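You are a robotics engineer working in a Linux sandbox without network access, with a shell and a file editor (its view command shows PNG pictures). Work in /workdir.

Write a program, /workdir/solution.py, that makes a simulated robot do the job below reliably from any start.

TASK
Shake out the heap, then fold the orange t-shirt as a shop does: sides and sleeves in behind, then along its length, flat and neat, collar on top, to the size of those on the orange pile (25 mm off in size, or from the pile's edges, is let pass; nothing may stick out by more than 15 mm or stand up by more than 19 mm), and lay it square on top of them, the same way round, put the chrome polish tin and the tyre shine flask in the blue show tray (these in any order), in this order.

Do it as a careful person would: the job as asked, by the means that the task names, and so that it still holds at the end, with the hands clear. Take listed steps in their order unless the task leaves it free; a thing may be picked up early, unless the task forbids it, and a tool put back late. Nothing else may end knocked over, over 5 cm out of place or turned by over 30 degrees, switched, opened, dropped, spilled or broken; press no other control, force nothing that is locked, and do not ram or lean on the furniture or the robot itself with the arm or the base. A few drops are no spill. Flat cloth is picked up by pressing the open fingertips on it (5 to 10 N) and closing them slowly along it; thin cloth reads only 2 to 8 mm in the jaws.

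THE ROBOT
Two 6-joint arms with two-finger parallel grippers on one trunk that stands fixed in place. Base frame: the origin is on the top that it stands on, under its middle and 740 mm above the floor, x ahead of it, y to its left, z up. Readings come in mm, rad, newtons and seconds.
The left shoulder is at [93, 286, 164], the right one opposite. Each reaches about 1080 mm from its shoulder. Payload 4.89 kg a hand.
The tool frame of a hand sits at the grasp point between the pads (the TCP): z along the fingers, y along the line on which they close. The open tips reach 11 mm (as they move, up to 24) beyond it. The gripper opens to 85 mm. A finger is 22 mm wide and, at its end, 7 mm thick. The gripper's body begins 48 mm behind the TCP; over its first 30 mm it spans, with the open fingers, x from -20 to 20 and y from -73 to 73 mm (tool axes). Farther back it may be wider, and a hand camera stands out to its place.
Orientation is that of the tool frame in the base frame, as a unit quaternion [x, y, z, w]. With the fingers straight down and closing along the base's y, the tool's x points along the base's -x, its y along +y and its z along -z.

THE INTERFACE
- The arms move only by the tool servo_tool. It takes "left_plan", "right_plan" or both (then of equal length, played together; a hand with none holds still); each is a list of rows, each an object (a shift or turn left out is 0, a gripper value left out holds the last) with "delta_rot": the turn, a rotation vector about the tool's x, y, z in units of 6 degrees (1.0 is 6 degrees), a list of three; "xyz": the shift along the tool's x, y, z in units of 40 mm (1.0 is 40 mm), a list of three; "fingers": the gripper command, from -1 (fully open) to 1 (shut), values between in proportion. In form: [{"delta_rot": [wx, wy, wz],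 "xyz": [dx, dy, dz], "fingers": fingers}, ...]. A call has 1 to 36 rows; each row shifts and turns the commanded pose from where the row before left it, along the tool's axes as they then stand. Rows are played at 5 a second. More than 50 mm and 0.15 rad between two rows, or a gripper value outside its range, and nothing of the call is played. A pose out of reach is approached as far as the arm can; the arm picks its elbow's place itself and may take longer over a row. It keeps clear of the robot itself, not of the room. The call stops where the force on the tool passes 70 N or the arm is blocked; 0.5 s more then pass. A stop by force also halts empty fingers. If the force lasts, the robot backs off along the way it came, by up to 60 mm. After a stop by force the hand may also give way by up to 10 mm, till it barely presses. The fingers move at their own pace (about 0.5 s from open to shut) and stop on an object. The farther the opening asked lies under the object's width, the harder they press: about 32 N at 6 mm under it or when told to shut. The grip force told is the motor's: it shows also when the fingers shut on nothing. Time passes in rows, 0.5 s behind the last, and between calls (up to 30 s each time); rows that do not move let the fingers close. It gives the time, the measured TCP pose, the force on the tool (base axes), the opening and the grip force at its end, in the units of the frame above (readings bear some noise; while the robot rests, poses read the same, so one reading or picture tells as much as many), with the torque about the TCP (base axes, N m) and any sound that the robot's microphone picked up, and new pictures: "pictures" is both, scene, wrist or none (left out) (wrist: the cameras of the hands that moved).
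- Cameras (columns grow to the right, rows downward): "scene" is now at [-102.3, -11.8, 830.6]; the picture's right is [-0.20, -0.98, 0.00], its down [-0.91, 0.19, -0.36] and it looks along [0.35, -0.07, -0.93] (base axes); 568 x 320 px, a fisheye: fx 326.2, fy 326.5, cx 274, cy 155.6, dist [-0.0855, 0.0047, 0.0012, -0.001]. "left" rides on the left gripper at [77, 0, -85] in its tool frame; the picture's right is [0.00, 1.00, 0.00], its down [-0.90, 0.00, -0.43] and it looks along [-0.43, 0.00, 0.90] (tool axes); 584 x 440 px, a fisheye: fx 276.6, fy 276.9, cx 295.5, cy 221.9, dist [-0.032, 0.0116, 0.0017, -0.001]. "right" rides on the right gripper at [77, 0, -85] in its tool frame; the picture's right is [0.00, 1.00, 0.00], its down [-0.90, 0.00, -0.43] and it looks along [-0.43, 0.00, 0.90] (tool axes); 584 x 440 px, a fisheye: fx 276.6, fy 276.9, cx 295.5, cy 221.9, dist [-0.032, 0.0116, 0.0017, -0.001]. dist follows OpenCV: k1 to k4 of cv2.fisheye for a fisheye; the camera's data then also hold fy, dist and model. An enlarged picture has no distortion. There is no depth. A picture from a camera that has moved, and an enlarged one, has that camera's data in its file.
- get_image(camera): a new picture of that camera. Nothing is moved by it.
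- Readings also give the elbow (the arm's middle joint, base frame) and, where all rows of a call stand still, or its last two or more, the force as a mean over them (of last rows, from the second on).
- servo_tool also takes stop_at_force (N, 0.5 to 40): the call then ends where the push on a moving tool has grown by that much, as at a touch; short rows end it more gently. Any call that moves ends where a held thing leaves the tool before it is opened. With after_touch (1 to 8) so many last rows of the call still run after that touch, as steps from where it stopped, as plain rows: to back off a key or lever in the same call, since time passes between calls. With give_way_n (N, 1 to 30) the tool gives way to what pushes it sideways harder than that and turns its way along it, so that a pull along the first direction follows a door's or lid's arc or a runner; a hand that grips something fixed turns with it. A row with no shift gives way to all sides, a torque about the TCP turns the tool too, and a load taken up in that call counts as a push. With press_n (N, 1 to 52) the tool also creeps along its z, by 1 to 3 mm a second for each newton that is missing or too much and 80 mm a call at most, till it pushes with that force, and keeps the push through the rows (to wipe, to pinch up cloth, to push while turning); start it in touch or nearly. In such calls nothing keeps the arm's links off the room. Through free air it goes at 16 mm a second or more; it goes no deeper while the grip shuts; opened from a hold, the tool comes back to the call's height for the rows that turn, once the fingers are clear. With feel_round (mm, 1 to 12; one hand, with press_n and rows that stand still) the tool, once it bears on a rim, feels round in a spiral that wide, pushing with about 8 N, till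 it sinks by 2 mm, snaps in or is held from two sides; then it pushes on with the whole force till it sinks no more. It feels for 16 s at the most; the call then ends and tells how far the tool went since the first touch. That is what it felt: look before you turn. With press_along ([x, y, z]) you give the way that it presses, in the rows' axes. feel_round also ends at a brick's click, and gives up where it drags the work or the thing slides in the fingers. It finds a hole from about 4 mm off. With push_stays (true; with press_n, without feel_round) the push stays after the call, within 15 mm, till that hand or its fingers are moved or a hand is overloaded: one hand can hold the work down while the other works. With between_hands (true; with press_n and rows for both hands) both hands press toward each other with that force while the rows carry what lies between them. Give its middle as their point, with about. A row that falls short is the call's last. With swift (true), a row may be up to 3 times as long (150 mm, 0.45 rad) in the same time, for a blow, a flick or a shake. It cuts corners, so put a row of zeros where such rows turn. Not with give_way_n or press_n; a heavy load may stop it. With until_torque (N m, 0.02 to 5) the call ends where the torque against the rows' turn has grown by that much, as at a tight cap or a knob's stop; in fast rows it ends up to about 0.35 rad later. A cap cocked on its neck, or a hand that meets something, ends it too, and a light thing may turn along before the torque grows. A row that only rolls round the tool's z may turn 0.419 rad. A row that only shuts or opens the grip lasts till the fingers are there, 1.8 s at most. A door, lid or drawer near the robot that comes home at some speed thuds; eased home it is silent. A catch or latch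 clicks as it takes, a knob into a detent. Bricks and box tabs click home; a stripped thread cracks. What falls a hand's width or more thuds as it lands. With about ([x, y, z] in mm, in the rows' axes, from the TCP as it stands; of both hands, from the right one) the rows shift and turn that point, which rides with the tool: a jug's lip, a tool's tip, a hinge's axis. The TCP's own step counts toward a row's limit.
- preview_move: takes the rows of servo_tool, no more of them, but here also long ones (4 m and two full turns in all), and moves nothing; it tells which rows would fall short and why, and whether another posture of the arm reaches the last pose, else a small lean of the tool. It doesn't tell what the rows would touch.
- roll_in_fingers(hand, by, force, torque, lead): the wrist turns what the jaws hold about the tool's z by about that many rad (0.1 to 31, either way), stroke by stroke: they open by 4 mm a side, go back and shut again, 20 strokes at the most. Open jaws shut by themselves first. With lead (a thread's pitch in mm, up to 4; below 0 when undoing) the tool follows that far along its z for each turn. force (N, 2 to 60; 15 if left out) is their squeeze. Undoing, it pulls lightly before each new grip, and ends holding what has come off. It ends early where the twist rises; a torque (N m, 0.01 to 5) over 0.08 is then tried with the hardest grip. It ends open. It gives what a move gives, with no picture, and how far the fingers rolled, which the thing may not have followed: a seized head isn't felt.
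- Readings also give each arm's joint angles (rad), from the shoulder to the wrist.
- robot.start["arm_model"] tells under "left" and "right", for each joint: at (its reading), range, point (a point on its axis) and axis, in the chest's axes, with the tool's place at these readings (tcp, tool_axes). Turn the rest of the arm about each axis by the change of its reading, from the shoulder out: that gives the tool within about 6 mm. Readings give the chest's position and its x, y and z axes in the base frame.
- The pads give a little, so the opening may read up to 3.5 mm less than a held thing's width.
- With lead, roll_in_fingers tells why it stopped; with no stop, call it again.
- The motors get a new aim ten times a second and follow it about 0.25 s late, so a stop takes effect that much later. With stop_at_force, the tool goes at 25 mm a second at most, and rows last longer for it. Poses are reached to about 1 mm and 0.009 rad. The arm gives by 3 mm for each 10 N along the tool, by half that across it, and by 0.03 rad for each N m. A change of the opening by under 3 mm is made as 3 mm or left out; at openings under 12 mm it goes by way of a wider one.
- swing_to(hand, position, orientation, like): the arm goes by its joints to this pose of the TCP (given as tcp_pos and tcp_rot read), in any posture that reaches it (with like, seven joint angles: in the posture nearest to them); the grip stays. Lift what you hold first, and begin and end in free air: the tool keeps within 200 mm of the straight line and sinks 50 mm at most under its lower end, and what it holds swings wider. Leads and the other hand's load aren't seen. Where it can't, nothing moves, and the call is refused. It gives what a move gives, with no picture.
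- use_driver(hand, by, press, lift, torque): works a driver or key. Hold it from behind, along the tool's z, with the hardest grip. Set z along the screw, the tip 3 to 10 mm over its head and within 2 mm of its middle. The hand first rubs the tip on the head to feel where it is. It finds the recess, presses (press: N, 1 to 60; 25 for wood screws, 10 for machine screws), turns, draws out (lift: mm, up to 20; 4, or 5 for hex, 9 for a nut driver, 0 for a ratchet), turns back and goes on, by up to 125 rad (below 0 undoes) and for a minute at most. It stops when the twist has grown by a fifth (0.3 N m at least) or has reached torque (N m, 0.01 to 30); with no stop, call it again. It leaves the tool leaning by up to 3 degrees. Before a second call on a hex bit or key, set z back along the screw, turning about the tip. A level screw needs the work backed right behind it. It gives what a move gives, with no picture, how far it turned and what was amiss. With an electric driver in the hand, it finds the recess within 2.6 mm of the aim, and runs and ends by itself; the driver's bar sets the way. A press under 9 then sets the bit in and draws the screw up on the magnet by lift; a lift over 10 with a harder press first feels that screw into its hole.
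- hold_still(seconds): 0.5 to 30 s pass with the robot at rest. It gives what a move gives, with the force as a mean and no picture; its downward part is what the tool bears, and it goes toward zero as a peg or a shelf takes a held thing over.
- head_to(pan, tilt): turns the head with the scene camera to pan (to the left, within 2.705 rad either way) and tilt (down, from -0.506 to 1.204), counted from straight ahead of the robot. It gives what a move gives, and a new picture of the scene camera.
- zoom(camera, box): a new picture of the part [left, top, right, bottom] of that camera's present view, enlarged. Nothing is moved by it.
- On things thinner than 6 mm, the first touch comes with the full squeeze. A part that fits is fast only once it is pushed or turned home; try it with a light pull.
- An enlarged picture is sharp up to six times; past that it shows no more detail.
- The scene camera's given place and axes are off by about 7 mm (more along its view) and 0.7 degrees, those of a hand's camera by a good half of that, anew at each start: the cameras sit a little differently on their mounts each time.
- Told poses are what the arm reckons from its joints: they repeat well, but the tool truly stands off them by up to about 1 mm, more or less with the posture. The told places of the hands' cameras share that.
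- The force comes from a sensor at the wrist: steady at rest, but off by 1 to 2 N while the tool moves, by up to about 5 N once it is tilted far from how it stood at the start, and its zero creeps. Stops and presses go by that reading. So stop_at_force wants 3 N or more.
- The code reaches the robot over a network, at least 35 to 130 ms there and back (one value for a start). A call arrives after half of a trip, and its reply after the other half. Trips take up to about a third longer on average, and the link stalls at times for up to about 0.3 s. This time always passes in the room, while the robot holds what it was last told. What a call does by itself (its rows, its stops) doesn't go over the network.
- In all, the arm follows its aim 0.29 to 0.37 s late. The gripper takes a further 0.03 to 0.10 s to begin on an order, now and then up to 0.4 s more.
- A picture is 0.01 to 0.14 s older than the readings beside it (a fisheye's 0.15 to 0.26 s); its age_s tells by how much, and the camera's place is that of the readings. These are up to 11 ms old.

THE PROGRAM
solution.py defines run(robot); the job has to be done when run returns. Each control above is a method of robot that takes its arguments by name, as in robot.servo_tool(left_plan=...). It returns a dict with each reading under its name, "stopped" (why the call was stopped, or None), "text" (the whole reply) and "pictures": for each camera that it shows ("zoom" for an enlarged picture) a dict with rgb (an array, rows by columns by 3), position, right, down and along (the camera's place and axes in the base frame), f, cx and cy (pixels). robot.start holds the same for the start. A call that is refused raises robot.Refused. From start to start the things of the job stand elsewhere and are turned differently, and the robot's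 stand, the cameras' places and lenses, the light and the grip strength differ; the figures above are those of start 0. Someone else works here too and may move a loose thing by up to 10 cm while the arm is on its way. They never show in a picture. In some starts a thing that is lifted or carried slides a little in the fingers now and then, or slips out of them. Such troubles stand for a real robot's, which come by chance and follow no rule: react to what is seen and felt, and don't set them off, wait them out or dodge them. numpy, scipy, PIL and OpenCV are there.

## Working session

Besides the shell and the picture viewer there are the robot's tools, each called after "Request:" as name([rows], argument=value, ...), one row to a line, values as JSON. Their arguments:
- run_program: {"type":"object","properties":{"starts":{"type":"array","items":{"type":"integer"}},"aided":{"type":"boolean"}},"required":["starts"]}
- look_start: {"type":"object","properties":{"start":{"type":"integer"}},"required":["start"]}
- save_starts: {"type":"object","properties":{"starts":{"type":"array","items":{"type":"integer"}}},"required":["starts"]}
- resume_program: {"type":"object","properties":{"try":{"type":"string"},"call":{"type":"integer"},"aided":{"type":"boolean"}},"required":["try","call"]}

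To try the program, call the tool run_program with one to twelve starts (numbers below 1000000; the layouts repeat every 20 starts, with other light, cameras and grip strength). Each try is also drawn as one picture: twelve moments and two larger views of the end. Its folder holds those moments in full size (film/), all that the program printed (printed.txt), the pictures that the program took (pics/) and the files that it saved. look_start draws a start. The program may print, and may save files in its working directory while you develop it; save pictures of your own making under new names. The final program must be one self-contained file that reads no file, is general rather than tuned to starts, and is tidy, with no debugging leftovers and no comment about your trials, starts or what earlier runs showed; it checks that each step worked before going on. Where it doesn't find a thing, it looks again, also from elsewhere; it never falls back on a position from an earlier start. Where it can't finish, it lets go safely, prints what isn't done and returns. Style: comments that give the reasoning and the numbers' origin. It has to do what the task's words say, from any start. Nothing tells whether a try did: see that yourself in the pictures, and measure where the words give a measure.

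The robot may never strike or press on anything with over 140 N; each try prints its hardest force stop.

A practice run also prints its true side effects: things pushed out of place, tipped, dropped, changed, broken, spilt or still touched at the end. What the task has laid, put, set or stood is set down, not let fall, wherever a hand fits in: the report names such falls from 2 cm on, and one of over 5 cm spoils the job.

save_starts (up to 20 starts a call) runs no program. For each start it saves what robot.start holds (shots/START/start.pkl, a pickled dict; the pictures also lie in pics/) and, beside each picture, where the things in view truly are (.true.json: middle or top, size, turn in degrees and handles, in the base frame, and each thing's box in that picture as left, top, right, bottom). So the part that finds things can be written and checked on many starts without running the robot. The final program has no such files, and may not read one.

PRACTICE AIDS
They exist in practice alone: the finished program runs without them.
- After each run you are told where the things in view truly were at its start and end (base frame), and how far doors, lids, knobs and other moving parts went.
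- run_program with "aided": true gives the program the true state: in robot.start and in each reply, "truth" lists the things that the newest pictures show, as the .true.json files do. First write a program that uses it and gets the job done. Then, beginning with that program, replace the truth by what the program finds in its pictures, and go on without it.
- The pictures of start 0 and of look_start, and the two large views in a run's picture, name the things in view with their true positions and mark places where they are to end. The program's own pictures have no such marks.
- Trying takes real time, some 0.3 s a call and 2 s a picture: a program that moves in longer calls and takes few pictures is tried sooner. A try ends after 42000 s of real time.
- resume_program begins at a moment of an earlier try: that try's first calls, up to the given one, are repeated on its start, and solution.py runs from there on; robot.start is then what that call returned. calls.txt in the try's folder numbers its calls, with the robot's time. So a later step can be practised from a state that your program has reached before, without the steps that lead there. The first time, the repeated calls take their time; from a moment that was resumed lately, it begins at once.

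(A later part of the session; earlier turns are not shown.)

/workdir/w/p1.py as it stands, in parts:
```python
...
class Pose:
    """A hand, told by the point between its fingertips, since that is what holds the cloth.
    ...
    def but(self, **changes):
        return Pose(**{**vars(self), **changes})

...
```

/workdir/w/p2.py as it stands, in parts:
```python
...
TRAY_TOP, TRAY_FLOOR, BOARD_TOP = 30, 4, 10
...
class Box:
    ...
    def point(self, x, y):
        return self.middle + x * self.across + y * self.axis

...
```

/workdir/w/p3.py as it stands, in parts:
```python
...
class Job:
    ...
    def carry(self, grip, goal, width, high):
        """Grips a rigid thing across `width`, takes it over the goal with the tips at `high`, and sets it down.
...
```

```bash
cd /workdir && sed -n 1,380p w/p3.py
```

```text
# ----------------------------------------------------------------------------------------- grips

ACROSS_SHIRT = {L: -90 * DEG, R: 90 * DEG}  # yaws that close the jaws along u, with the cameras turned outward
SIDES = {L: 1, R: -1}  # the left hand takes the far side of a folded shirt
STRIP_THICKNESS, PACKET_THICKNESS = 5.5, 8.7  # of 4 and of 8 sheets under a fingertip


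def lengthwise(hand, box):
    """The yaw that closes the jaws along a box, with the camera turned outward."""
    return angle_of(box.across) - np.pi * (hand == L)


def pinch(hand, at, yaw, gap, level=0):
    """The poses, from open to shut, that gather a ridge of cloth between the fingertips."""
    lean = Pose.of(vec(*at, 0), within_reach(hand, Pose(at, level, yaw), gap)[1]).lean
    if norm(lean) > 0.5 * DEG:
        # Both tips must bear on the cloth, so a hand that has to lean closes across its lean.
        outward = angle_of(at - FOOT[hand])
        yaw, lean = outward, unit(lean) * (norm(lean) + 3 * DEG)
        at = at + unit(lean) * FINGER_WIDTH / 2 * min(1, norm(lean) / 0.3)
    # Two sheets lie 3.4 high, and 2 deeper makes the 7 N that the pinch wants.
    return [resting(hand, Pose(at, 0, yaw, lean, gap * share), level + 1.4) for share in (1, 0.7, 0.4, 0, 0)]


def scoop(hand, edge, inward, yaw, thickness, inset):
    """The poses that take a folded edge with all its layers.

    The inner fingertip pins the cloth at `inset` while the outer one sweeps the edge along the bench to it.
    """
    def pose(inner, gap, rise):
        # Leaning further, the wrist would come down to the height of the flask.
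        lean = min(np.arcsin(rise / (gap + FINGER)), 27 * DEG)
        at = edge + inward * (inner - (gap + FINGER) / 2 * np.cos(lean))
        return resting(hand, Pose(at, 0, yaw, lean * inward, gap), -1.5)

    # Where the jaws don't open that far, the outer finger sets out alone, with the inner one lifted over the cloth.
    reaching = [pose(inner, OPEN, 42) for inner in (66, inset - 10)] if inset > 76 else []
    closing = [pose(inset, gap, thickness) for gap in np.linspace(min(inset + 14, OPEN), thickness, 5)]
    return reaching + closing + [closing[-1].but(gap=0)]


# ------------------------------------------------------------------------------------------- job

VIEW = [146, 0, 446, 300]  # the part of a hand's picture that the fingers leave free
CAMERA_BEHIND = 77
# From the first the left camera sees the bench's whole width; the others are for a second look.
OVERVIEWS = [Pose(at, 620, 0) for at in ((460, -130), (420, -180), (420, -80))]
PARKED = Pose((60, -480), 390, 45 * DEG)  # here the right arm is out of those views
ASIDE = Pose((760, 280), 450, -60 * DEG)  # and here the left one is out of the right one's way

# Between the grips on a sleeve and the opposite hem corner, and on a shoulder and the corner below, just short of taut.
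DIAGONAL_SPAN, SIDE_SPAN = 735, 615
SHOULDER_PULL = 12  # the far fold bulges in its middle, so its end is drawn out by that much
FOLD_WIDTH = PILE_WIDTH + 5  # the fold's loop uses up some cloth
HEM_INSET = 48  # deep enough to catch all four hems where they lie staggered
HEM_TRAVEL = 222  # of the hem's grips; with the strip drawn back first, this leaves the pile's length
CARRY_X = 108  # the shoulders are gripped midway between the collar's points and the side folds
DRAG = 22  # the packet's fold lands that much short, so that it is drawn flat as the rest is laid down
PLACE_AHEAD = 10  # the cloth springs back by that much when it is let go
# How far the right fingertips reach, and the swing at which that wrist meets the left upper arm.
CARRY_REACH, MOST_SWING = 980, 24 * DEG
# Where the shirt is patted, from the pile's middle: the side folds puff up where they turn round the end fold.
PATS = [(-100, -70), (100, -70), (105, -112), (-105, -112), (-124, -90), (124, -90)]
MOST_FOLDS, MOST_ACTIONS = 3, 24  # a fold without mishap takes 7 or 8 actions


def above(point):
    """A hand's pose from which a folded shirt at that point fills the part of its picture that is used."""
    return Pose(point + vec(CAMERA_BEHIND - 60, 0), 440, 0)


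class Job:
    def __init__(self, robot):
        self.robot, self.arms = robot, Arms(robot)
        self.shift = np.zeros(3)  # corrects the left camera's place
        self.pile_is_drawn = self.lies_diagonally = False
        self.shakes = 0

    # ---- looking

    def picture(self, hand):
        self.robot.hold_still(seconds=0.5)  # a picture is up to 0.26 s old
        zoom = self.robot.zoom(camera=hand, box=VIEW)["pictures"]["zoom"]
        return Picture(zoom, self.shift * (hand == L))

    def withdraw(self, left):
        """Lifts both hands, parks the right one and brings the left one to a pose."""
        now = {hand: self.arms.pose(hand) for hand in (L, R)}
        ways = {hand: [pose.but(z=max(pose.z, 190), gap=OPEN)] for hand, pose in now.items()}
        ways[L] += [left.but(z=min(left.z, max(now[L].z, 390))), left]
        ways[R] += [PARKED.but(at=(250, -480), z=340)] * int(norm(now[R].at - PARKED.at) > 250) + [PARKED]
        self.arms.move(ways, 140)

    def look_from(self, pose):
        self.withdraw(pose)
        return self.picture(L)

    def survey(self):
        for view in OVERVIEWS:
            try:
                self.survey_from(view)
                # The pile's wavy top averages 4 under its full height. That reveals the error in the
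                # camera's height, which would scale all it sees by up to 3 %.
                relief = self.relief()
                self.shift[2] -= np.median(relief.heights[relief.inner]) + 4
                return self.survey_from(view)
            except Trouble as trouble:
                print("Looking again, since", trouble)
        raise Trouble("the things on the bench can't be made out")

    def survey_from(self, view):
        """Finds the bench's edges, the pile, and the things by the robot."""
        ahead = self.look_from(view)
        # Turned half round about itself, the camera errs the opposite way, which reveals its error.
        self.arms.move({L: [view.but(at=view.at - vec(2 * CAMERA_BEHIND, 0), yaw=-180 * DEG)]}, 140)
        behind = self.picture(L)
        behind.position[:2] -= 2 * self.shift[:2]
        a, b = (np.float32(np.log(Map(p, 10, (180 + m, -480 + m), (680 - m, 60 - m), 1).blue))
                for p, m in ((ahead, 25), (behind, 0)))
        error = (vec(*cv2.minMaxLoc(cv2.matchTemplate(b, a, cv2.TM_CCOEFF_NORMED))[3], 25) - 25) / 2
        self.shift += error
        ahead.position += error
        behind.position -= error

        self.right_edge, self.left_edge = bench_edges(Map(ahead, 0, (200, -600), (900, 450)))
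        chart = Map(behind, BOARD_TOP, (0, self.right_edge + 8), (400, 60))
        trays, boards = chart.blobs(chart.is_blue(), 5000), chart.blobs(chart.is_wood(), 3000)
        chart = Map(ahead, PILE_TOP, (400, self.right_edge), (1100, self.left_edge))
        orange = chart.blobs(chart.is_orange(), 3e4)
        if not (trays and boards and orange):
            raise Trouble("the tray, the board or the pile is not in view")
        self.things_end = max(blob.outline[:, 0].max() for blob in trays + boards)
        self.tray, self.board = trays[0].box, Box.around(np.vstack([blob.outline for blob in boards]))
        flask = find_flask(behind, self.board.middle)
        self.flask_end = flask.corners()[:, 0].max() if flask else self.things_end
        self.home = self.pile = self.find_pile(max(orange, key=lambda blob: blob.middle[0]).middle)

    def relief(self):
        return Relief([self.look_from(above(self.pile.middle + vec(0, side))) for side in (-65, 65)], self.pile.middle)

    @property
    def lane(self):
        """u of the middle of the free lane between the things by the robot and the pile."""
        return (self.things_end + self.pile.corners()[:, 0].min()) / 2

    def find_pile(self, near, top=PILE_TOP, beside=None):
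        """The pile seen from right above, where none of its sides show. `beside` is a box to ignore."""
        for aside in ((0, 0), (0, 0), (20, 30), (20, -30)):
            chart = Map(self.look_from(above(near + aside)), top, near - 300, near + 300)
            mask = chart.is_orange() & ~(chart.hidden_by(beside, PILE_TOP) if beside else np.False_)
            for blob in chart.blobs(mask, 5e4)[:1]:
                box, _ = as_folded(blob, max(blob.box.axis, blob.box.across, -blob.box.across, key=lambda d: d[1]))
                if max(norm(box.middle - near), abs(box.width - PILE_WIDTH), abs(box.length - PILE_LENGTH)) < 45:
                    # The collar's points blur away by some 6 mm.
                    return Box(box.point(0, 3), box.axis, PILE_WIDTH, PILE_LENGTH)
                near = box.middle
        raise Trouble("the pile can't be made out")

    def shirt_from(self, pose, z):
        chart = Map(self.look_from(pose), z, (90, self.right_edge + 2), (940, self.left_edge - 2))
        mask = chart.is_orange() & ~chart.hidden_by(self.pile, PILE_TOP + 2 * FOLDED_THICKNESS)
        return next(iter(chart.blobs(mask, 1.5e4, 9)), None)

    def find_shirt(self):
        """The shirt as far as it lies on the bench; None if it doesn't."""
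        for view in OVERVIEWS:
            shirt = self.shirt_from(view, 8)
            if shirt and shirt.fill > 0.8 and shirt.box.width > 240 and shirt.box.length < 470:
                # A packet is some 35 mm high, so its outline is true only from right above.
                shirt = self.shirt_from(above(shirt.middle), 18)
            if shirt:
                return shirt
        return None

    # ---- taking hold of cloth and letting go

    def take(self, grips, force=7, least=1.2):
        """Comes down with open fingers, corrects the height by the force felt, and closes.

        `least` is the opening that shows a sound grip; empty jaws read under 1.
        """
        arms = self.arms
        ways = {}
        for hand, (first, *_) in grips.items():
            now = arms.pose(hand)
            halfway = now.towards(first, 0.6).but(z=max(0.6 * now.z, 200), gap=first.gap)
            ways[hand] = [halfway, first.but(z=first.z + 120), first.but(z=first.z + 55)]
        arms.move(ways, [140, 140, 70])
        free = {hand: arms.push(hand) for hand in grips}
        arms.move({hand: [poses[0].but(z=poses[0].z + 15), poses[0]] for hand, poses in grips.items()}, [45, 20])
        closing = {}
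        for hand, poses in grips.items():
            # The arm gives 0.3 mm for each N.
            rise = np.clip(0.3 * (arms.push(hand) - free[hand] - force), -2.5, 12)
            offset = arms.pose(hand).z - poses[0].z + rise
            closing[hand] = [pose.but(z=pose.z + offset) for pose in poses]
        arms.move(closing)
        for hand in grips:
            if not least <= arms.gap(hand) < 20:
                raise Trouble(f"the {hand} hand has no proper hold of the cloth")

    def lay(self, ways, opening, step=48):
        """Follows the ways, then goes through each hand's opening poses and lifts clear."""
        count = len(ways[L])
        ways = {hand: ways[hand] + poses + [poses[-1].but(z=poses[-1].z + 45)] for hand, poses in opening.items()}
        self.arms.move(ways, list(np.broadcast_to(step, count)) + [48] * (len(ways[L]) - count))

    def lay_pinched(self, ways, step=48, gap=40, rises=(1, 2, 4)):
        """Follows the ways and opens on the spot, in three rows, which is as long as the fingers take."""
        opening = {hand: [way[-1].but(z=way[-1].z + rise, gap=gap) for rise in rises] for hand, way in ways.items()}
        self.lay(ways, opening, step)

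    def slide_shirt(self, ways):
        """Follows the ways with shut fingers pressed on the cloth, which holds to them better than to the bench."""
        arms = self.arms
        ways = {hand: [resting(hand, pose.but(gap=0), 11) for pose in way] for hand, way in ways.items()}
        arms.move({hand: [way[0].but(z=z) for z in (200, 70, way[0].z)] for hand, way in ways.items()}, [140, 100, 30])
        arms.move({hand: [arms.pose(hand)] * 3 for hand in ways}, press_n=8)
        sunk = {hand: way[0].z - arms.pose(hand).z for hand, way in ways.items()}
        arms.move({hand: [pose.but(z=pose.z - sunk[hand]) for pose in way[1:]] for hand, way in ways.items()},
                  30, press_n=8)
        arms.move({hand: [arms.pose(hand).but(z=z) for z in (25, 70)] for hand in ways})

    def put_down(self):
        """After a mishap: lays whatever cloth is still held into the lane, and opens both hands."""
        arms = self.arms
        now = {hand: arms.pose(hand) for hand in (L, R)}
        held = {hand: pose for hand, pose in now.items() if arms.asked[hand] < 20 and arms.gap(hand) > 1.2}
        if any(pose.z > 60 for pose in held.values()):
            # Both hands shift alike, so that they don't pull against each other; a free one makes way.
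            middle = np.mean([pose.at for pose in held.values()], 0)
            shift = vec(self.lane, self.right_edge + 400 + 150 * sum(SIDES[hand] for hand in held)) - middle
            ways = {hand: [now[hand].but(z=max(now[hand].z, 300)), away] for hand, away in ((L, ASIDE), (R, PARKED))}
            for hand, pose in held.items():
                # Cloth that hangs among the things by the robot is lifted clear of them.
                top = 780 if middle[0] < self.things_end else max(pose.z, 300)
                ways[hand] = [pose.but(z=top)] * 2 + [pose.but(at=pose.at + shift, z=z) for z in (top, 45)]
            try:
                arms.move(ways, 80)
            except Trouble as trouble:
                print("Letting go here, since", trouble)
        arms.move({hand: [arms.pose(hand).but(gap=max(arms.gap(hand), 60))] * 2 for hand in (L, R)})

    def attempt(self, action, *arguments):
        """Runs an action and gives its result; after a mishap the hands let go and it gives None."""
        try:
            return action(*arguments)
        except Trouble as trouble:
            print("Looking again, since", trouble)
            return self.put_down()

    # ---- from the heap to the flat shirt

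    def heap_grip(self, shirt):
        """The left hand's pinch at the most outlying tip that it can get at."""
        rim = shirt.outline
        free = (self.pile.outside(rim) > 50) & (norm(rim - FOOT[L]) > 160) & (rim[:, 0] > self.things_end + 30)
        merit = norm(rim - shirt.middle)
        # Taken by the same diagonal again, a twisted shirt stays twisted, so the corner that was laid out
        # to the left is preferred. Each fourth time it isn't, so that the attempts don't run in circles.
        if self.lies_diagonally and self.shakes % 4:
            merit = rim[:, 1] - self.right_edge
        tip = rim[np.argmax(merit * free)]
        inward = shirt.inward(tip)
        # The hand always faces the cloth, so that it hangs the same way round each time.
        midway = angle_of(tip - FOOT[L]) + 14 * DEG  # the yaw at the middle of the wrist's range
        yaw = midway + np.clip(wrap(angle_of(inward) - midway), -165 * DEG, 165 * DEG)
        return pinch(L, tip + 18 * inward, yaw, 70)

    def shake_out(self, grip):
        """Hangs the shirt from the left hand, shakes it, and takes its lowest corner with the right one."""
        self.shakes += 1
        self.take({L: grip}, 6)
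        # Its diagonal is 777 long, so at 860 it hangs free.
        spot = vec(self.lane + 15, self.right_edge + 250)
        high = Pose(spot, 860, ACROSS_SHIRT[L], 60 * DEG * unit(spot - FOOT[L]))
        low = high.but(z=770)
        foot, line = vec(self.lane - 45, self.right_edge + 130), heading(77 * DEG)
        left = [self.arms.pose(L).but(z=180), high.but(z=580, lean=(0, 0)), high] + [low, low, high, high] * 2
        left += [Pose(foot, z, high.yaw) for z in (830, 765)]
        # Lowered at 45 degrees, the cloth is laid down from its lowest corner on without being dragged.
        left += [Pose(foot + s * line, 765 - s, high.yaw) for s in (120, 260, 450)]
        looking = Pose(foot + 20 * line, 240, angle_of(line))
        waiting = looking.but(at=foot - vec(260, 40), z=330)
        right = [PARKED] * (len(left) - 3) + [waiting, waiting.towards(looking, 0.3), looking]
        self.arms.move({L: left, R: right}, [100, 100, 100] + [120] * 8 + [100, 70, 70, 70, 70])
        if self.arms.gap(L) < 1:
            raise Trouble("the shirt has slipped from the left hand")

        chart = Map(self.picture(R), 5, (foot[0] - 150, self.right_edge + 2), foot + vec(190, 280))
        tails = chart.blobs(chart.is_orange(), 1500, 9)
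        if not tails:
            raise Trouble("the shirt's lowest corner is not in view")
        corner = tails[0].extreme(-line)
        # A corner that has touched down late hung higher than the diagonal is long. Stretched, the cloth
        # would be torn from the fingers; it is laid down instead, to be hung from that corner next.
        if (corner - foot) @ line > 40:
            raise Trouble("the shirt didn't hang from a corner")
        self.take({R: pinch(R, corner + 18 * tails[0].inward(corner), angle_of(line), 60)})
        self.lay_diagonal()

    def lay_diagonal(self):
        """Held by a sleeve and the opposite hem corner, the other sleeve hangs lowest and is laid out flat."""
        lane, edge = self.lane, self.right_edge
        # It is stretched out short of the lane, as far left as the arms allow, and lowered at about 45 degrees.
        hang, onward = vec(max(lane - 420, 115), min(edge + 418, -62)), heading(-70 * DEG)
        stages = [  # the right hand's place and height; from it to the left hand: angle, share of the span
            (self.arms.pose(R).at, 260, 75, 0.75), ((lane - 255, edge + 180), 540, 47, 0.9), (hang, 520, 20, 1),
            (hang - 20 * onward, 450, 20, 1), (hang + 220 * onward, 210, 20, 1),
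            ((lane - 150, edge + 110), 110, 33, 0.65), ((lane - 110, edge + 50), 12, 43, 0.46)]
        right = [Pose(at, z, 35 * DEG) for at, z, _, _ in stages]
        left = [Pose(at + DIAGONAL_SPAN * share * heading(degrees * DEG), z, -145 * DEG)
                for at, z, degrees, share in stages]
        left[0], left[-1] = left[0].but(z=420, yaw=-110 * DEG), left[-1].but(z=22)
        self.lay_pinched({L: left, R: right}, [80, 80, 80, 55, 55, 55, 55])
        self.lies_diagonally = True

    def far_fold_site(self):
        """Where the far fold is to lie: its hem end and its direction."""
        def drawback(site):
            hem, axis = site
            across = right_of(axis)
            fold = hem + np.linspace((0, 0), 630 * axis + SHOULDER_PULL * across, 64)
            near_sleeve = hem + np.linspace(LENGTH * axis - 219 * across, 490 * axis - 495 * across, 15)
            # It keeps 25 from the pile and from the things, and off the left arm's foot, 88 in radius.
            clashes = (25 - self.pile.outside(fold).min(),
                       self.things_end + 25 - (hem - (FOLD_X + HALF_WIDTH) * across)[0],
                       88 - norm(near_sleeve - FOOT[L]).min())
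            overhang = self.right_edge + 38 - hem[1] + max((FOLD_X + HALF_WIDTH) * across[1], 0)
            # The further out, the less of the near sleeve comes to lie on the tray.
            return 10 * np.maximum(clashes, 0).sum() + abs(overhang) + 300 * abs(axis[0]) - 0.2 * hem[0]

        # The right hand reaches out to u = 730 at the hem.
        return min(((vec(u, self.right_edge + dv), heading(degrees * DEG)) for u in range(560, 731, 10)
                    for dv in range(-60, 61, 10) for degrees in range(84, 99, 2)), key=drawback)

    def lay_face_down(self, shoulder, corner, shoulder_axis):
        """Hangs the shirt from one side and lays it down away from the robot, which turns it over.

        The left hand holds it on the fold line, so that sleeve hangs in by itself and comes to lie on top.
        The right hand holds the hem corner, and folds it in by going out and back at the end.
        """
        self.take({L: pinch(L, shoulder, angle_of(-shoulder_axis), 45), R: pinch(R, corner, ACROSS_SHIRT[R], 45)})
        hem, axis = self.far_fold_site()
        across = right_of(axis)
        # The lower sleeve hangs 120 below the body. It touches down first, further in, and so lies outward.
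        back = max(-590, 110 - hem[0])
        stages = [  # of the left hand and of the right one: how far beyond the fold, how high
            (-330, 470, -330, 540), (back, 530, -440, 600), (back, 510, -440, 585), (-500, 478, -410, 550),
            (-400, 398, -370, 470), (-300, 302, -277, 372), (-180, 185, -160, 258), (SHOULDER_PULL - 40, 40, 15, 100),
            (SHOULDER_PULL - 8, 16, 30, 58), (SHOULDER_PULL, 11, -16, 44), (SHOULDER_PULL, 10, -65, 14)]
        ways = {L: [self.arms.pose(L).but(z=170)], R: [self.arms.pose(R).but(z=210)]}
        for left_x, left_z, right_x, right_z in stages:
            length = np.sqrt(SIDE_SPAN ** 2 - (left_x - right_x) ** 2 - (left_z - right_z) ** 2)
            left = hem + left_x * across + (14 + length) * axis
            # Both hands give way to the right while the left one passes its own foot.
            give = vec(0, min(FOOT[L][1] - 112 + 0.45 * max(left[0] - 370, 0) - left[1], 0))
            ways[L].append(Pose(left + give, left_z, angle_of(-axis)))
            ways[R].append(Pose(hem + right_x * across + 14 * axis + give, right_z, angle_of(axis)))
        # The slow fourth leg lets the cloth stop swinging before it touches down.
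        self.lay_pinched(ways, [80, 80, 70, 12, 40, 48, 48, 48, 48, 35, 40, 35])

    # ---- folding

    def fold_side(self, shirt, fold, axis, tip, corner):
        """Turns the near side over like a page, by its sleeve's tip and its hem corner."""
        across = right_of(axis)
        # Where the sleeve's tip lies by the tray, it is taken further along its top edge.
        along_top = tip + 18 * shirt.inward(tip) + np.outer(np.arange(0, 70, 5), 0.8 * across + 0.6 * axis)
        grips = {L: max(along_top, key=lambda at: min(self.tray.outside(at), 32)),
                 R: corner + 18 * shirt.inward(corner)}
        grips[R] += max(self.right_edge + 18 - grips[R][1], 0) * axis
        yaws = {hand: ACROSS_SHIRT[hand] + angle_of(across) for hand in grips}
        self.take({hand: pinch(hand, at, yaws[hand], 45) for hand, at in grips.items()})
        # Where the far fold took in too little, half of that is let pass, to keep the collar near the middle.
        widths = {L: FOLD_WIDTH + np.clip(((fold - tip) @ across - FOLD_X - HALF_SPAN - 5) / 2, -5, 15), R: FOLD_WIDTH}
        # The sleeve is led a little towards the collar, or its taut top edge would pull the shoulder in.
        drift, lean = {L: 8, R: 0}, {L: 50 * DEG, R: 25 * DEG}
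```

```bash
cd /workdir && sed -n 380,740p w/p3.py
```

```text
        drift, lean = {L: 8, R: 0}, {L: 50 * DEG, R: 25 * DEG}
        ways = {}
        for hand, at in grips.items():
            radius = (fold - at) @ across - widths[hand]
            # The arc is flatter than a circle, so that it doesn't lift the body.
            ways[hand] = [Pose(at + (1 - np.cos(share * np.pi)) * (radius * across + drift[hand] * axis),
                               3 + 0.75 * radius * np.sin(share * np.pi) + 10 * share,
                               yaws[hand], -share * lean[hand] * across) for share in np.arange(1, 7) / 6]
        self.lay_pinched(ways, gap=35, rises=(3, 6, 10))

    def fold_hem(self, shirt, strip):
        """Turns the hem end over onto the back, after drawing the strip clear of the left arm by it."""
        axis, across = strip.axis, strip.across
        edges = {hand: shirt.edge(strip.point(side * (strip.width / 2 - 42), 0), -axis) for hand, side in SIDES.items()}
        lacking = self.right_edge + 34 - min(edge[1] for edge in edges.values())
        if lacking > 0:  # the outer fingers need that much of the bench
            start = Pose(strip.point(0, strip.length / 2 - 190), 0, angle_of(-axis))
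            # What hangs over the edge isn't seen, and the cloth follows the fingers late.
            travel = lacking + max(LENGTH + 15 - strip.length, 0) + 18
            self.slide_shirt({L: [start, start.but(at=start.at + travel * axis)]})
            return
        grips = {hand: scoop(hand, edge, axis, lengthwise(hand, strip), STRIP_THICKNESS, HEM_INSET)
                 for hand, edge in edges.items()}
        self.take(grips, least=2.5)
        # A slanting hem has to end up slanting the other way for the fold to be square.
        slant = (edges[L] - edges[R]) @ axis
        # Where a corner sticks out past the hem, the grips are that much shallower and have further to go.
        sticks_out = (strip.point(0, strip.length / 2) - (edges[L] + edges[R]) / 2) @ axis - LENGTH - 14
        travel = HEM_TRAVEL + 1.5 * np.clip(sticks_out, -10, 10)
        # Leaning back, the right wrist must stay right of v = -50 to clear the left upper arm.
        back = np.clip((-50 - edges[R][1] - travel - slant) / WRIST_BACK / DEG, 0, 30)
        # How far towards the collar, how high, the lean that way, the lean that keeps the wrists apart,
        # how far it is over, the opening. The hands wait a moment for the strip to stop sliding.
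        stages = [(-50, 60, 15, 0, 0, None), *[(-235, 165, -15, 0, 0, None)] * 3, (-110, 205, -5, 0, 0.2, None),
                  (90, 195, -back / 2, 4, 0.7, None), (travel - 55, 125, -back, 6, 1, None),
                  (travel, 35, -back, 7, 1, None)]
        # Opened, they go on, so that the rear fingers stroke the hem flat while the front ones pass over the collar.
        opening = [(travel + y, z, lean, 7, 1, gap) for y, z, lean, gap in (
            (0, 30, -back / 2, None), (10, 26, -back / 6, 35), (22, 27, 4, 55), (26, 27, 8, 55),
            (HEM_INSET + 35, 25, 10, 55))]
        self.lay(*({hand: [held.but(at=held.at + (y - SIDES[hand] * over * slant) * axis, z=z, gap=gap,
                                    lean=(lean * axis - SIDES[hand] * apart * across) * DEG)
                           for y, z, lean, apart, over, gap in part]
                    for hand, (*_, held) in grips.items()} for part in (stages, opening)))

    def turn_packet(self, packet):
        """Turns its collar to the right, so that turning it over brings the collar to the left, like the pile's.

        The hands go round each other, which they can do for a good quarter of a turn at a time.
        """
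        whole = wrap(-90 * DEG - angle_of(packet.axis) + 30 * DEG) - 30 * DEG
        turn = whole / 2 if whole < -110 * DEG else min(whole, 90 * DEG)
        # Its corners sweep a circle of 225 about its centre of weight; they may overhang the bench for a moment.
        pivot, circle = packet.point(0, -18), 225 * heading(np.arange(0, 2, 0.05)).T
        sites = [vec(self.things_end + 228, self.right_edge + dv) for dv in range(245, 155, -5)]
        site = next((site for site in sites if self.pile.outside(site + circle).min() > 5), sites[-1])
        # In the end it leaves all the room it can to the pile, and to the right hand's camera by the flask.
        end = vec(max(self.things_end + 165, self.flask_end + 222), self.right_edge + 238)
        turns = np.linspace(0, turn + np.sign(turn) * 3 * DEG, 7)  # the cloth lags by that much
        stages = [(pivot, 0)] + [(site, t) for t in turns] + [(end, turns[-1])] * int(turn == whole)
        ways = {L: [], R: []}
        for centre, turned in stages:
            line = 50 * DEG - turn / 2 + turned  # from the right hand to the left one; their feet stand at 45
            for hand, side in SIDES.items():
                outward = side * heading(line)
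                ways[hand].append(Pose(centre + 85 * outward, 0, line - np.pi * (hand == L), -10 * DEG * outward))
        self.slide_shirt(ways)

    # ---- onto the pile

    def slide_pile(self, goal):
        """Moves the pile in one stroke of the open fingers against a long side."""
        arms, pile = self.arms, self.pile
        shift, turn = goal.middle - pile.middle, wrap(angle_of(goal.axis) - angle_of(pile.axis))
        side = -np.sign(shift @ pile.across)
        # Pushed off its middle by c, a sliding box turns by c / 127^2 for each mm; 127 is its mean radius.
        offset = np.clip(side * 127 ** 2 * turn / norm(shift), -115, 115)

        def pile_at(share):
            axis = heading(angle_of(pile.axis) + share * turn)
            return Box(pile.middle + share * shift, axis, PILE_WIDTH, PILE_LENGTH)

        def fingers(share, distance, z):
            box = pile_at(share)
            # From the robot's side the hand leans, so that only its tips touch, below what lies on top.
            lean = 20 * DEG * box.across * (side < 0)
            return Pose(box.point(side * (PILE_WIDTH / 2 + 10 + distance), offset), z, angle_of(box.across), lean, OPEN)

        arms.move({L: [fingers(0, 25, 220), fingers(0, 25, 70)]}, 120)
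        stroke = [fingers(0, 25, 9)] + [fingers(share, 0, 9) for share in np.linspace(0, 1, 5)]
        arms.move({L: stroke}, 20, stop_at_force=20)  # it slides with some 3 N
        now = arms.pose(L)
        self.pile = pile_at(min(np.linspace(0, 1, 41), key=lambda share: norm(fingers(share, 0, 9).at - now.at)))
        arms.move({L: [now.but(at=now.at + 25 * side * self.pile.across, z=z) for z in (now.z, 90)]}, [25, 45])

    def bring_pile_in_reach(self, packet):
        """Draws the pile closer, and turns it, till the right arm reaches both ends of its stroke over it."""
        def strain(pile):
            landing, end = (pile.point(-CARRY_X, y) - FOOT[R] for y in (-pile.length / 2, pile.length / 4))
            # The last term asks for room to lean the hand back by 10 degrees.
            return np.maximum([norm(landing) - CARRY_REACH, norm(end) - CARRY_REACH,
                               norm(end) * (angle_of(end) - MOST_SWING) + 42], 0).sum()

        def drawback(goal):
            rim = np.array([goal.point(-goal.width / 2, y) for y in np.linspace(-0.5, 0.5, 20) * goal.length])
            crowding = max(14 - packet.outside(rim).min(), 0)
            return strain(goal) + 10 * crowding + 0.05 * norm(goal.middle - self.pile.middle)

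        self.pile = self.find_pile(self.pile.middle, beside=packet)
        if not self.pile_is_drawn and norm(self.pile.middle - self.home.middle) > 45:
            self.home = self.pile  # someone else has moved it
        for _ in range(2):
            pile, start = self.pile, angle_of(self.pile.axis)
            goals = [Box(pile.middle + travel * left_of(heading(start + turn / 2)), heading(start + turn),
                         pile.width, pile.length)
                     for travel in range(15, 260, 5) for turn in np.linspace(0, 90 * travel / 127 ** 2, 13)
                     if start + turn < 115 * DEG or turn == 0]
            goal = min(goals, key=drawback)
            if strain(pile) < strain(goal) + 30:
                return
            self.pile_is_drawn = True
            self.slide_pile(goal)
            self.pile = self.find_pile(self.pile.middle, beside=packet)

    def return_pile(self):
        for _ in range(4):
            if not self.pile_is_drawn or abs((self.home.middle - self.pile.middle) @ self.pile.across) < 12:
                break
            self.withdraw(above(self.pile.middle))
            self.slide_pile(self.home)
            # Under a loose shirt it can't be made out, and is taken to be where it was pushed.
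            self.pile = self.attempt(self.find_pile, self.pile.middle, PILE_TOP + 10) or self.pile
        self.pile_is_drawn = False

    def over_pile(self, hand, x, y, z, most_back=0, gap=None):
        """A hand's pose in the pile's axes, leaning back by up to `most_back` degrees.

        The right wrist gets only so far before it meets the left upper arm; from there on the hands lean ahead.
        """
        pile, normal = self.pile, left_of(heading(MOST_SWING))
        wrist_y = (FOOT[R] - pile.point(-CARRY_X - 25, 0)) @ normal / (pile.axis @ normal)
        ahead = max(np.arcsin(np.clip((y - wrist_y) / WRIST_BACK, -0.7, 0.7)), -most_back * DEG)
        lean = ahead * pile.axis - SIDES[hand] * 7 * DEG * pile.across  # the second keeps the wrists apart
        return Pose(pile.point(x, y), PILE_TOP + z, lengthwise(hand, pile), lean, gap)

    def stack(self, shirt, packet):
        """Takes the packet by its shoulders, together with its hem, and lays it on the pile fold first.

        Hung up and laid down the other way, it is turned over.
        """
        # The longer the packet, the further its hem lies from the collar's points. The outermost layer ends
        # up to 25 shorter still, and has to be pinned too.
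        depth = 2 * packet.length - LENGTH + 42
        tail = packet.length - depth
        grip_y = tail - packet.length / 2
        self.bring_pile_in_reach(packet)
        lying = Box(packet.middle, -packet.axis, packet.width, packet.length)  # with its axis the way it travels
        landing, end = -packet.length / 2 - DRAG, grip_y + PLACE_AHEAD
        grips, ways, opening = {}, {}, {}
        for hand, side in SIDES.items():
            x, yaw = side * CARRY_X, lengthwise(hand, lying)
            pin = lying.point(x, -grip_y)
            edge = shirt.edge(pin, packet.axis)
            grips[hand] = scoop(hand, edge, lying.axis, yaw, PACKET_THICKNESS, norm(pin - edge))
            lifting = ((25, 80, 20, 0), (110, tail - 40, 10, 3), (170, tail + PILE_TOP + 60, 0, 7))
            ways[hand] = [Pose(pin + y * lying.axis, z, yaw, (lean * lying.axis - side * apart * lying.across) * DEG)
                          for y, z, lean, apart in lifting]
            # The arms follow 0.3 s late, so they wait for two rows before the fingers open.
            laying = ((landing + DRAG, tail + 50, 0), (landing, tail + 5, 0), (end - 110, 120, 20),
                      (end - 35, 55, 25), *[(end, 18, 25)] * 2)
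            ways[hand] += [self.over_pile(hand, x, *stage) for stage in laying]
            # The hands go on while they open, so that the rear fingers don't push the cloth back, and then
            # stroke the collar end flat with them, at the height of a folded shirt.
            opening[hand] = [self.over_pile(hand, x, end + 8, 18, 20)]
            for dy, gap in ((20, 25), (32, 45), (44, 65), (56, 75), (90, 75), (depth + 25, 75)):
                pose = self.over_pile(hand, x, end + dy, 0, 15, gap)
                rear_rise = max(-(gap + FINGER) * (pose.lean @ self.pile.axis), 0)
                opening[hand].append(resting(hand, pose, PILE_TOP + max(17 - rear_rise, 3)))
        self.take(grips, 10, least=3.5)
        self.lay(ways, opening, [40, 48, 48, 40, 20, 45, 35, 25, 25])

    def inspect(self):
        return Stacked(self.relief(), self.pile)

    def pat(self, spots):
        """Presses the folds down with the open fingertips, which sets them."""
        downs = [Pose(self.pile.point(x, y), PILE_TOP + 6, angle_of(self.pile.across), gap=OPEN) for x, y in spots]
        self.withdraw(downs[0].but(z=190))
        rising = []
        for down in downs:
            # The corners are doubled, since swift rows would cut them and drag the cloth.
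            over = [down.but(z=PILE_TOP + 68)] * 2
            way = rising + over + [down.but(z=PILE_TOP + 28), down]
            self.arms.move({L: way}, [48] * len(rising) + [100, 100, 48, 25])
            rising = over
        self.arms.move({L: rising})

    def neaten(self):
        """Pats the shirt flat on the pile. Gives what is still amiss, or None."""
        spots = PATS
        for _ in range(3):
            self.attempt(self.pat, spots)
            shirt = self.inspect()
            if shirt.top < FOLDED_THICKNESS + 12:
                break
            # One of the open fingers is to come down on the hump, the other one nearer the middle.
            x, y = shirt.hump
            spots = [(x + dx, y - np.sign(y) * (OPEN + FINGER) / 2) for dx in (-15, 15)]
        return shirt.fault()

    # ---- the shirt, from the heap to the pile

    def next_action(self, shirt):
        """The action that the shirt's present shape calls for, and its arguments."""
        collar = shirt.collar()
        if collar and shirt.print_middle() is None and shirt.area > 80000:
            box, ragged = as_folded(shirt, collar[1])
            at_full_length = box.length > 570 and box.axis[1] > 0.9
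            if ragged < 30 and abs(box.width - PILE_WIDTH) < 25:
                if abs(box.length - PILE_LENGTH) < 25:
                    return (self.stack, shirt, box) if box.axis[1] < -np.cos(15 * DEG) else (self.turn_packet, box)
                if at_full_length:
                    return self.fold_hem, shirt, box
            half_folded = at_full_length and as_half_folded(shirt, *collar)
            if half_folded:
                return self.fold_side, shirt, *half_folded
        grips = collar and shirt.area > 150000 and as_flat(shirt, *collar) or shirt.fill < 0.75 and as_diagonal(shirt)
        return (self.lay_face_down, *grips) if grips else None

    def advance(self, shirt):
        """Does one action on the shirt; whatever shape isn't known is shaken out. Tells if it is now stacked."""
        action, *arguments = self.attempt(self.next_action, shirt) or (self.shake_out, self.heap_grip(shirt))
        if self.pile_is_drawn and action != self.stack:
            action, arguments = self.return_pile, []  # it stands in the lane
        self.lies_diagonally = False
        action(*arguments)
        return action == self.stack

    def fold_onto_pile(self):
        for _ in range(MOST_ACTIONS):
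            shirt = self.find_shirt()
            if shirt is None or self.attempt(self.advance, shirt):
                return
        raise Trouble("the shirt would not fold neatly")

    def fold_shirt(self):
        for folds_left in reversed(range(MOST_FOLDS)):
            try:
                self.fold_onto_pile()
                fault = self.neaten()
            finally:
                self.return_pile()
            if not fault:
                return
            print(f"The t-shirt is on the pile, but {fault}.", "It is folded anew." if folds_left else "It stays so.")
            if folds_left:
                grip = pinch(L, self.pile.point(0, 90), lengthwise(L, self.pile) + 90 * DEG, 70, PILE_TOP + 3)
                self.attempt(self.shake_out, grip)

    # ---- the tin and the flask

    def locate(self, find, near, z):
        """Moves the right camera over a thing till it is seen from right above, first from higher up if need be."""
        def seen_from(spot, height):
            now = self.arms.pose(R)
            pose = Pose(spot + CAMERA_BEHIND * heading(PARKED.yaw), height, PARKED.yaw, gap=OPEN)
            self.arms.move({R: [now.but(z=max(now.z, 150)), pose]}, 110)
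            return find(self.picture(R), spot)

        wider = [box.middle + offset for offset in ((0, 0), (110, 0), (-110, 0)) for box in (self.board, self.tray)]
        for _ in range(10):
            box = seen_from(near, z)
            while box is None and wider:
                box, near = seen_from(wider.pop(0), 330), None
            if box is None:
                break
            if near is not None and norm(box.middle - near) < 10:
                return box
            near = box.middle
        raise Trouble("it is nowhere in view")

    def carry(self, grip, goal, width, high):
        """Grips a rigid thing across `width`, takes it over the goal with the tips at `high`, and sets it down.

        Gives the place at which it was let go.
        """
        arms = self.arms
        arms.move({R: [grip.but(z=z, gap=OPEN) for z in (170, BOARD_TOP + FLASK_HEIGHT + 10)]})
        arms.move({R: [grip]}, 20, stop_at_force=5)
        if not arms.state["stopped"]:
            arms.move({R: [grip.but(gap=gap) for gap in (width + 10, width + 2, width - 5, width - 5)]})
        if abs(arms.gap(R) - width) < 4.5 and arms.state[R + "_gripper_force"] > 8:
            try:
                arms.move({R: [grip.but(z=high), goal.but(z=high)]}, 30)
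            except Trouble as trouble:
                print("Looking again, since", trouble)
            # Wherever the hand has got to, what it holds is set down by touch rather than let fall.
            arms.move({R: [arms.pose(R).but(z=goal.z - 12)]}, 8, stop_at_force=4)
        arms.move({R: [arms.pose(R).but(gap=max(width + 20, arms.gap(R)))] * 3})
        return arms.pose(R).at

    def stand_up(self, flask):
        """Lays a toppled flask across the arm's way in the lane, where the wrist has room, and turns it upright."""
        # It lies lower than it is looked for, and so seems a quarter smaller.
        width = min((FLASK_WIDTH, FLASK_DEPTH), key=lambda side: abs(0.77 * side - flask.width))
        spot, to_foot = vec(self.things_end + 130, self.right_edge + 180), vec(0, -1 if flask.axis[1] > 0 else 1)
        yaw, turn = wrap(angle_of(flask.axis), np.pi), wrap(angle_of(to_foot) - angle_of(-flask.axis))
        if norm(flask.middle - spot) > 30 or abs(turn) > 5 * DEG:
            return self.carry(Pose(flask.middle, BOARD_TOP + 4, yaw), Pose(spot, 14, yaw + turn), width, 75)
        grip = Pose(flask.middle - 5 * to_foot, 55 - width, angle_of(to_foot), 45 * DEG * to_foot)
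        return self.carry(grip, grip.but(z=FLASK_SHOULDER / 2 + 5, lean=-grip.lean), width, 75)

    def put_in_tray(self, find, width, grip_z, clearance, end):
        """Stands a thing in one half of the tray, gripped across `width` with the tips at height grip_z.

        It is carried with its foot at the height `clearance`, no higher than it must, in case it slips.
        """
        near = self.board.middle
        for _ in range(8):
            tray = self.tray = self.locate(find_tray, self.tray.middle, 260)
            thing = self.locate(find, near, 170)
            if find is find_flask and thing.length > FLASK_WIDTH + 12:
                near = self.stand_up(thing)
                continue
            if tray.outside(thing.middle) < -width / 2:
                return
            # In the tray the jaws close across it, and the camera stands out away from the flask.
            yaw = grip_yaw = angle_of(tray.axis)
            if find is find_flask:
                grip_yaw = wrap(angle_of(thing.across), np.pi)
                yaw = grip_yaw + wrap(yaw - grip_yaw, np.pi)
            near = self.carry(Pose(thing.middle, grip_z, grip_yaw), Pose(tray.point(0, 38 * end), grip_z, yaw),
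                              width, grip_z - BOARD_TOP + clearance)
        raise Trouble("it could not be stood in the tray")

    def put_flask_in_tray(self):
        self.put_in_tray(find_flask, FLASK_WIDTH, 55, BOARD_TOP + TIN_HEIGHT + 6, 1)

    def put_tin_in_tray(self):
        self.put_in_tray(find_tin, TIN_WIDTH, 22, TRAY_TOP + 8, -1)


def run(robot):
    job = Job(robot)
    steps = {"looking the bench over": job.survey,
             "folding the t-shirt onto the pile": job.fold_shirt,
             "putting the flask in the tray": job.put_flask_in_tray,
             "putting the tin in the tray": job.put_tin_in_tray}
    for done, step in enumerate(steps.values()):
        try:
            step()
        except Trouble as trouble:
            print(f"Stopped, since {trouble}. Not done:", ", ".join(list(steps)[done:]))
            break
    try:
        job.put_down()
        job.withdraw(OVERVIEWS[0])
    except Trouble as trouble:
        print("The hands stay where they are, since", trouble)
```

```bash
cd /workdir && cat w/mk.py && cat w/hx.py && cat w/r2.py && cat w/dr.sh
```

```text
# mk.py vN starts... : builds the trial solution
import sys,pickle
keys={int(n):[float(x) for x in pickle.load(open(f'/workdir/shots/{n}/start.pkl','rb'))['left_tcp_pos']] for n in sys.argv[2:]}
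open('/workdir/solution.py','w').write(''.join(open(f'/workdir/w/{n}.py').read() for n in('p1','p2','p3','hx','r2',sys.argv[1]))+f'KEYS = {keys}\n'); print(keys)


# ======================================================================== trial harness
import time, pickle, traceback
_LOG = open('log.txt', 'w'); _print = print
def print(*a, **k):
    _LOG.write(' '.join(str(x) for x in a) + '\n'); _LOG.flush()
np.set_printoptions(precision=1, suppress=True)
STARTPOS = [[523, 396], [624, 342], [548, 304], [461, 524], [495, 264], [552, 251], [520, 293], [537, 335], [575, 407], [482, 287], [529, 187], [610, 331], [543, 307], [570, 378], [497, 261], [501, 252], [502, 250], [540, 152], [526, 390], [571, 359]]
def B3(p): return TO_BENCH.apply(p)
def I(p): return np.round(p).astype(int).tolist()
class Logged:
    def __init__(s, robot):
        s.r = robot; s.start = robot.start; s.Refused = robot.Refused; s.n = 0; s.T = {}; s.log = []; s.t0 = time.time(); s.lastT = None
        for th in reversed(robot.start.get('truth') or []): s.T[th['name']] = th
    def __getattr__(s, name):
        def call(**k):
            t = time.time(); o = getattr(s.r, name)(**k); s.n += 1
            for th in reversed(o.get('truth') or []): s.T[th['name']] = th
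            line = '%3d %-10s %2d wall %5.1f' % (s.n, name, len(k.get('left_plan') or k.get('right_plan') or []), time.time() - t)
            if 'left_tcp_pos' in o:
                line += ' t=%.1f' % o['time_s']
                for h in (L, R):
                    if name == 'servo_tool' and h + '_plan' in k:
                        r = TO_BENCH * Rotation.from_quat(o[h + '_tcp_rot']); g = min(o[h + '_grip_width'], 85)
                        p = Pose.of(B3(o[h + '_tcp_pos']) + tip_reach(g) * r.apply(UP), r)
                        line += ' | %s %s y%d l%d w%.1f g%d F%s' % (h[0].upper(), p.tips, p.yaw / DEG, norm(p.lean) / DEG, g, o[h + '_gripper_force'], B3(o[h + '_contact_force']))
            print(line, (o.get('stopped') or '')[:160])
            for l in o.get('text', '').split('\n'):
                if any(w in l for w in ('reach', 'sound', 'short', 'heard')): print('      !', l[:260])
            th = s.T.get('orange t-shirt')
            if th and th != s.lastT:
                s.lastT = th; print('      T', I(B3(th['own_corners'])), I(B3(th['neck'])), th['lies_open'], th['top_z'])
            s.log.append((s.n, name, '', {a: b for a, b in o.items() if a != 'pictures'}))
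            pickle.dump(s.log, open('log.pkl', 'wb'))
            return o
        return call
def show(v):
    if isinstance(v, Pose): return 'P'
    if isinstance(v, Box): return 'Box(%s %.1fdeg %dx%d)' % (v.middle, angle_of(v.axis) / DEG - 90, v.width, v.length)
    if isinstance(v, Blob): return 'Blob(%s area %d fill %.2f)' % (show(v.box), v.area, v.fill)
    if isinstance(v, (tuple, list)): return '(' + ', '.join(map(show, v)) + ')'
    if isinstance(v, dict): return show(list(v.values()))
    return getattr(v, '__name__', None) or str(v)
def traced(f):
    def g(self, *a, **k):
        print('==', f.__name__, show(a), 'min %.1f' % ((time.time() - self.robot.t0) / 60)); r = f(self, *a, **k)
        if r is not None: print('  ->', f.__name__, show(r))
        return r
    return g
for _n in 'survey find_pile find_shirt put_down shake_out lay_diagonal far_fold_site lay_face_down fold_side slide_shirt fold_hem turn_packet slide_pile stack return_pile pat stand_up locate put_in_tray'.split():
    if hasattr(Job, _n): setattr(Job, _n, traced(getattr(Job, _n)))
def save_view(blob, name, pts=()):
    m = blob.map; im = np.ascontiguousarray(np.clip(m.rgb * 140, 0, 255).astype(np.uint8)[:, :, ::-1])
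    cv2.polylines(im, [m.cells(blob.outline)], True, (0, 255, 0), 1)
    for p in pts: cv2.circle(im, tuple(int(x) for x in m.cells(p)), 3, (255, 0, 0), -1)
    cv2.imwrite('v_%s.png' % name, im.transpose(1, 0, 2)[::-1, ::-1])
def truth_box(t): return Box(B3(t['centre'])[:2], left_of(heading(wrap((t['yaw'] - 45) * DEG, np.pi))), *t['size'][:2])
def which(robot): return int(np.argmin(norm(np.array(STARTPOS) - robot.start['left_tcp_pos'][:2])))
def report(job):
    print('shift', job.shift, 'edges', job.right_edge, job.left_edge, 'things_end %.0f lane %.0f flask_end %.0f' % (job.things_end, job.lane, job.flask_end), show(job.home))
    for n, t in job.robot.T.items():
        if t.get('size') and 'centre' in t: print('   truth', n, show(truth_box(t)), 'max u %.0f' % truth_box(t).corners()[:, 0].max())
def attempt(job, f, *a):
    try: return f(*a)
    except (Trouble, job.robot.Refused) as e:
        print('!!! TROUBLE', f.__name__, e); job.notes.append(str(e)[:60])
CURRENT = ['']; SPLITS = {}; SNAP = [0]; NOTES = []; FORCE_REDO = 0; FORCE_OFFSET = None; MINUTES = 150
class TimeUp(Exception): pass
def snap(robot, name):
    z = robot.zoom(camera='scene', box=[124, 0, 444, 320])['pictures']['zoom']; SNAP[0] += 1
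    cv2.imwrite('s_%02d_%s.png' % (SNAP[0], name), z['rgb'][:, :, ::-1])
_move = Arms.move; _depth = [0]
def _split_move(self, ways, step=48, **o):
    count = max(map(len, ways.values())); steps = list(np.broadcast_to(step, count))
    cuts = SPLITS.get(CURRENT[0], []) if count >= 8 and not _depth[0] and len(ways) == 2 and self.asked[L] < 20 else []
    _depth[0] += 1
    try:
        for a, b in zip([0] + cuts, cuts + [count]):
            _move(self, {h: w[min(a, len(w) - 1):b] for h, w in ways.items()}, steps[a:b], **o)
            if b < count: snap(self.robot, '%s%d' % (CURRENT[0], b))
    finally: _depth[0] -= 1
Arms.move = _split_move
def named(n):
    f = getattr(Job, n)
    def g(self, *a):
        CURRENT[0] = n; NOTES.append(n)
        try: return f(self, *a)
        except Trouble as e: NOTES.append('!' + str(e)[:40]); snap(self.robot, 'trouble'); raise
        finally: CURRENT[0] = ''
    g.__name__ = n; setattr(Job, n, g)
for _n in 'shake_out lay_diagonal lay_face_down fold_side fold_hem turn_packet stack pat stand_up'.split(): named(_n)
def around(n):
    def deco(g):
        f = getattr(Job, n)
        def h(self, *a, **k): return g(f, self, *a, **k)
        h.__name__ = n; setattr(Job, n, h)
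    return deco
@around('take')
def _(f, self, grips, *a, **k):
    f(self, grips, *a, **k)
    if CURRENT[0] in ('stack', 'fold_hem'):
        for h in grips: cv2.imwrite('g_%02d_%s.png' % (SNAP[0], h), self.robot.get_image(camera=h)['pictures'][h]['rgb'][:, :, ::-1])
def tell(job, name):
    T = job.robot.T; t = T.get('orange t-shirt')
    if not t: return
    p = truth_box(T['folded orange t-shirt']); f = lambda q: I([(B3(q)[:2] - p.middle) @ p.across, (B3(q)[:2] - p.middle) @ p.axis, q[2] - 39])
    print('@@', name, 'top', t['top_z'] - 39, 'centre', f(t['centre']), 'corners', sorted(map(f, t['corners']), key=lambda c: (c[1] > 0, c[0])), 'neck', f(t['neck']), 'own', [f(q) for q in t['own_corners']], 'pile err', I(job.pile.middle - p.middle), '%.1f' % (wrap(angle_of(job.pile.axis) - angle_of(p.axis)) / DEG))
@around('survey')
def _(f, self):
    f(self); report(self); JOB[:] = [self]
JOB = []
@around('find_shirt')
def _(f, self):
    shirt = f(self); last = NOTES[-1] if NOTES and NOTES[-1][0] != '!' else 'x'
    snap(self.robot, 'after_' + last)
    if shirt: save_view(shirt, '%02d_%s' % (SNAP[0], last))
    if time.time() - self.robot.t0 > MINUTES * 60: raise TimeUp
    return shirt
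@around('next_action')
def _(f, self, shirt):
    collar = shirt.collar(); print('print', shirt.print_middle(), 'collar', collar)
    if collar and shirt.fill > 0.7: box, ragged = as_folded(shirt, collar[1]); print('as_folded', show(box), '%.0f' % ragged, 'collar off %.0f' % ((collar[0] - box.middle) @ box.across))
    return f(self, shirt)
_relief = Relief.__init__
def _re(self, pictures, middle):
    SNAP[0] += 1; pickle.dump([vars(p) for p in pictures], open('st_%02d_stack.pkl' % SNAP[0], 'wb')); _relief(self, pictures, middle)
Relief.__init__ = _re
_stacked = Stacked.__init__
def _st(self, relief, pile):
    _stacked(self, relief, pile)
    print('@@ seen', SNAP[0], self.face_up, self.low, self.high, 'size', self.high - self.low, 'top', self.top, 'med', np.median(relief.heights[relief.inner]), 'hump', self.hump, self.fault())
Stacked.__init__ = _st
@around('inspect')
def _(f, self):
    s = f(self); tell(self, NOTES[-1]); return s
@around('neaten')
def _(f, self):
    global FORCE_REDO, FORCE_OFFSET
    fault = f(self); NOTES.append('=' + str(fault))
    if FORCE_REDO: FORCE_REDO -= 1; return 'forced'
    return fault
_run = run
def run(robot):
    n = min(KEYS, key=lambda k: norm(vec(*KEYS[k]) - robot.start['left_tcp_pos'])); globals().update(VARIANTS.get(n, {})); print('layout', n, VARIANTS.get(n))
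    robot = Logged(robot)
    try:
        robot.head_to(pan=0.48, tilt=0.76); globals().get('MAIN', _run)(robot); report(JOB[0]); tell(JOB[0], 'END')
    except TimeUp: NOTES.append('TIME')
    except Exception: print(traceback.format_exc()); NOTES.append('CRASH')
    _print(' '.join(NOTES))
cd /workdir; awk 'length>120{print FILENAME": "FNR}' w/p1.py w/p2.py w/p3.py
python3 w/dry.py 1 0 3 17 18 7; grep -E "START|IKFAIL|JUMP|CLOSE|TROUBLE|== (stack|centre|pat|shake|fold|turn|lay|put|stand)" /tmp/dry/log.txt | grep -v "no picture" | cut -c1-100 | awk '/^==/{l=$2;next} {print l": "$0}' | uniq | head -50
```

```bash
cd /workdir && cat w/ed.py && python3 - <<'E'
s=open('w/p3.py').read()
old='''            return self.carry(Pose(flask.middle, BOARD_TOP + 4, yaw), Pose(spot, 14, yaw + turn), width, 75)
'''
new='''            # It is taken 20 nearer its foot, since its cap may have come to rest on the tin.
            grip = Pose(flask.point(0, -20), BOARD_TOP + 6, yaw)
            return self.carry(grip, grip.but(at=spot + 20 * to_foot, yaw=yaw + turn), width, 75)
'''
assert old in s
open('w/p3.py','w').write(s.replace(old,new))
E
python3 w/mk.py v20 40 41 42 43 47 48 >/dev/null
```

```text
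def sub(s,a,b):
    assert s.count(a)==1,(s.count(a),a); return s.replace(a,b)
def between(s,a,b,new):
    i=s.index(a); j=s.index(b,i); return s[:i]+new+s[j:]
```

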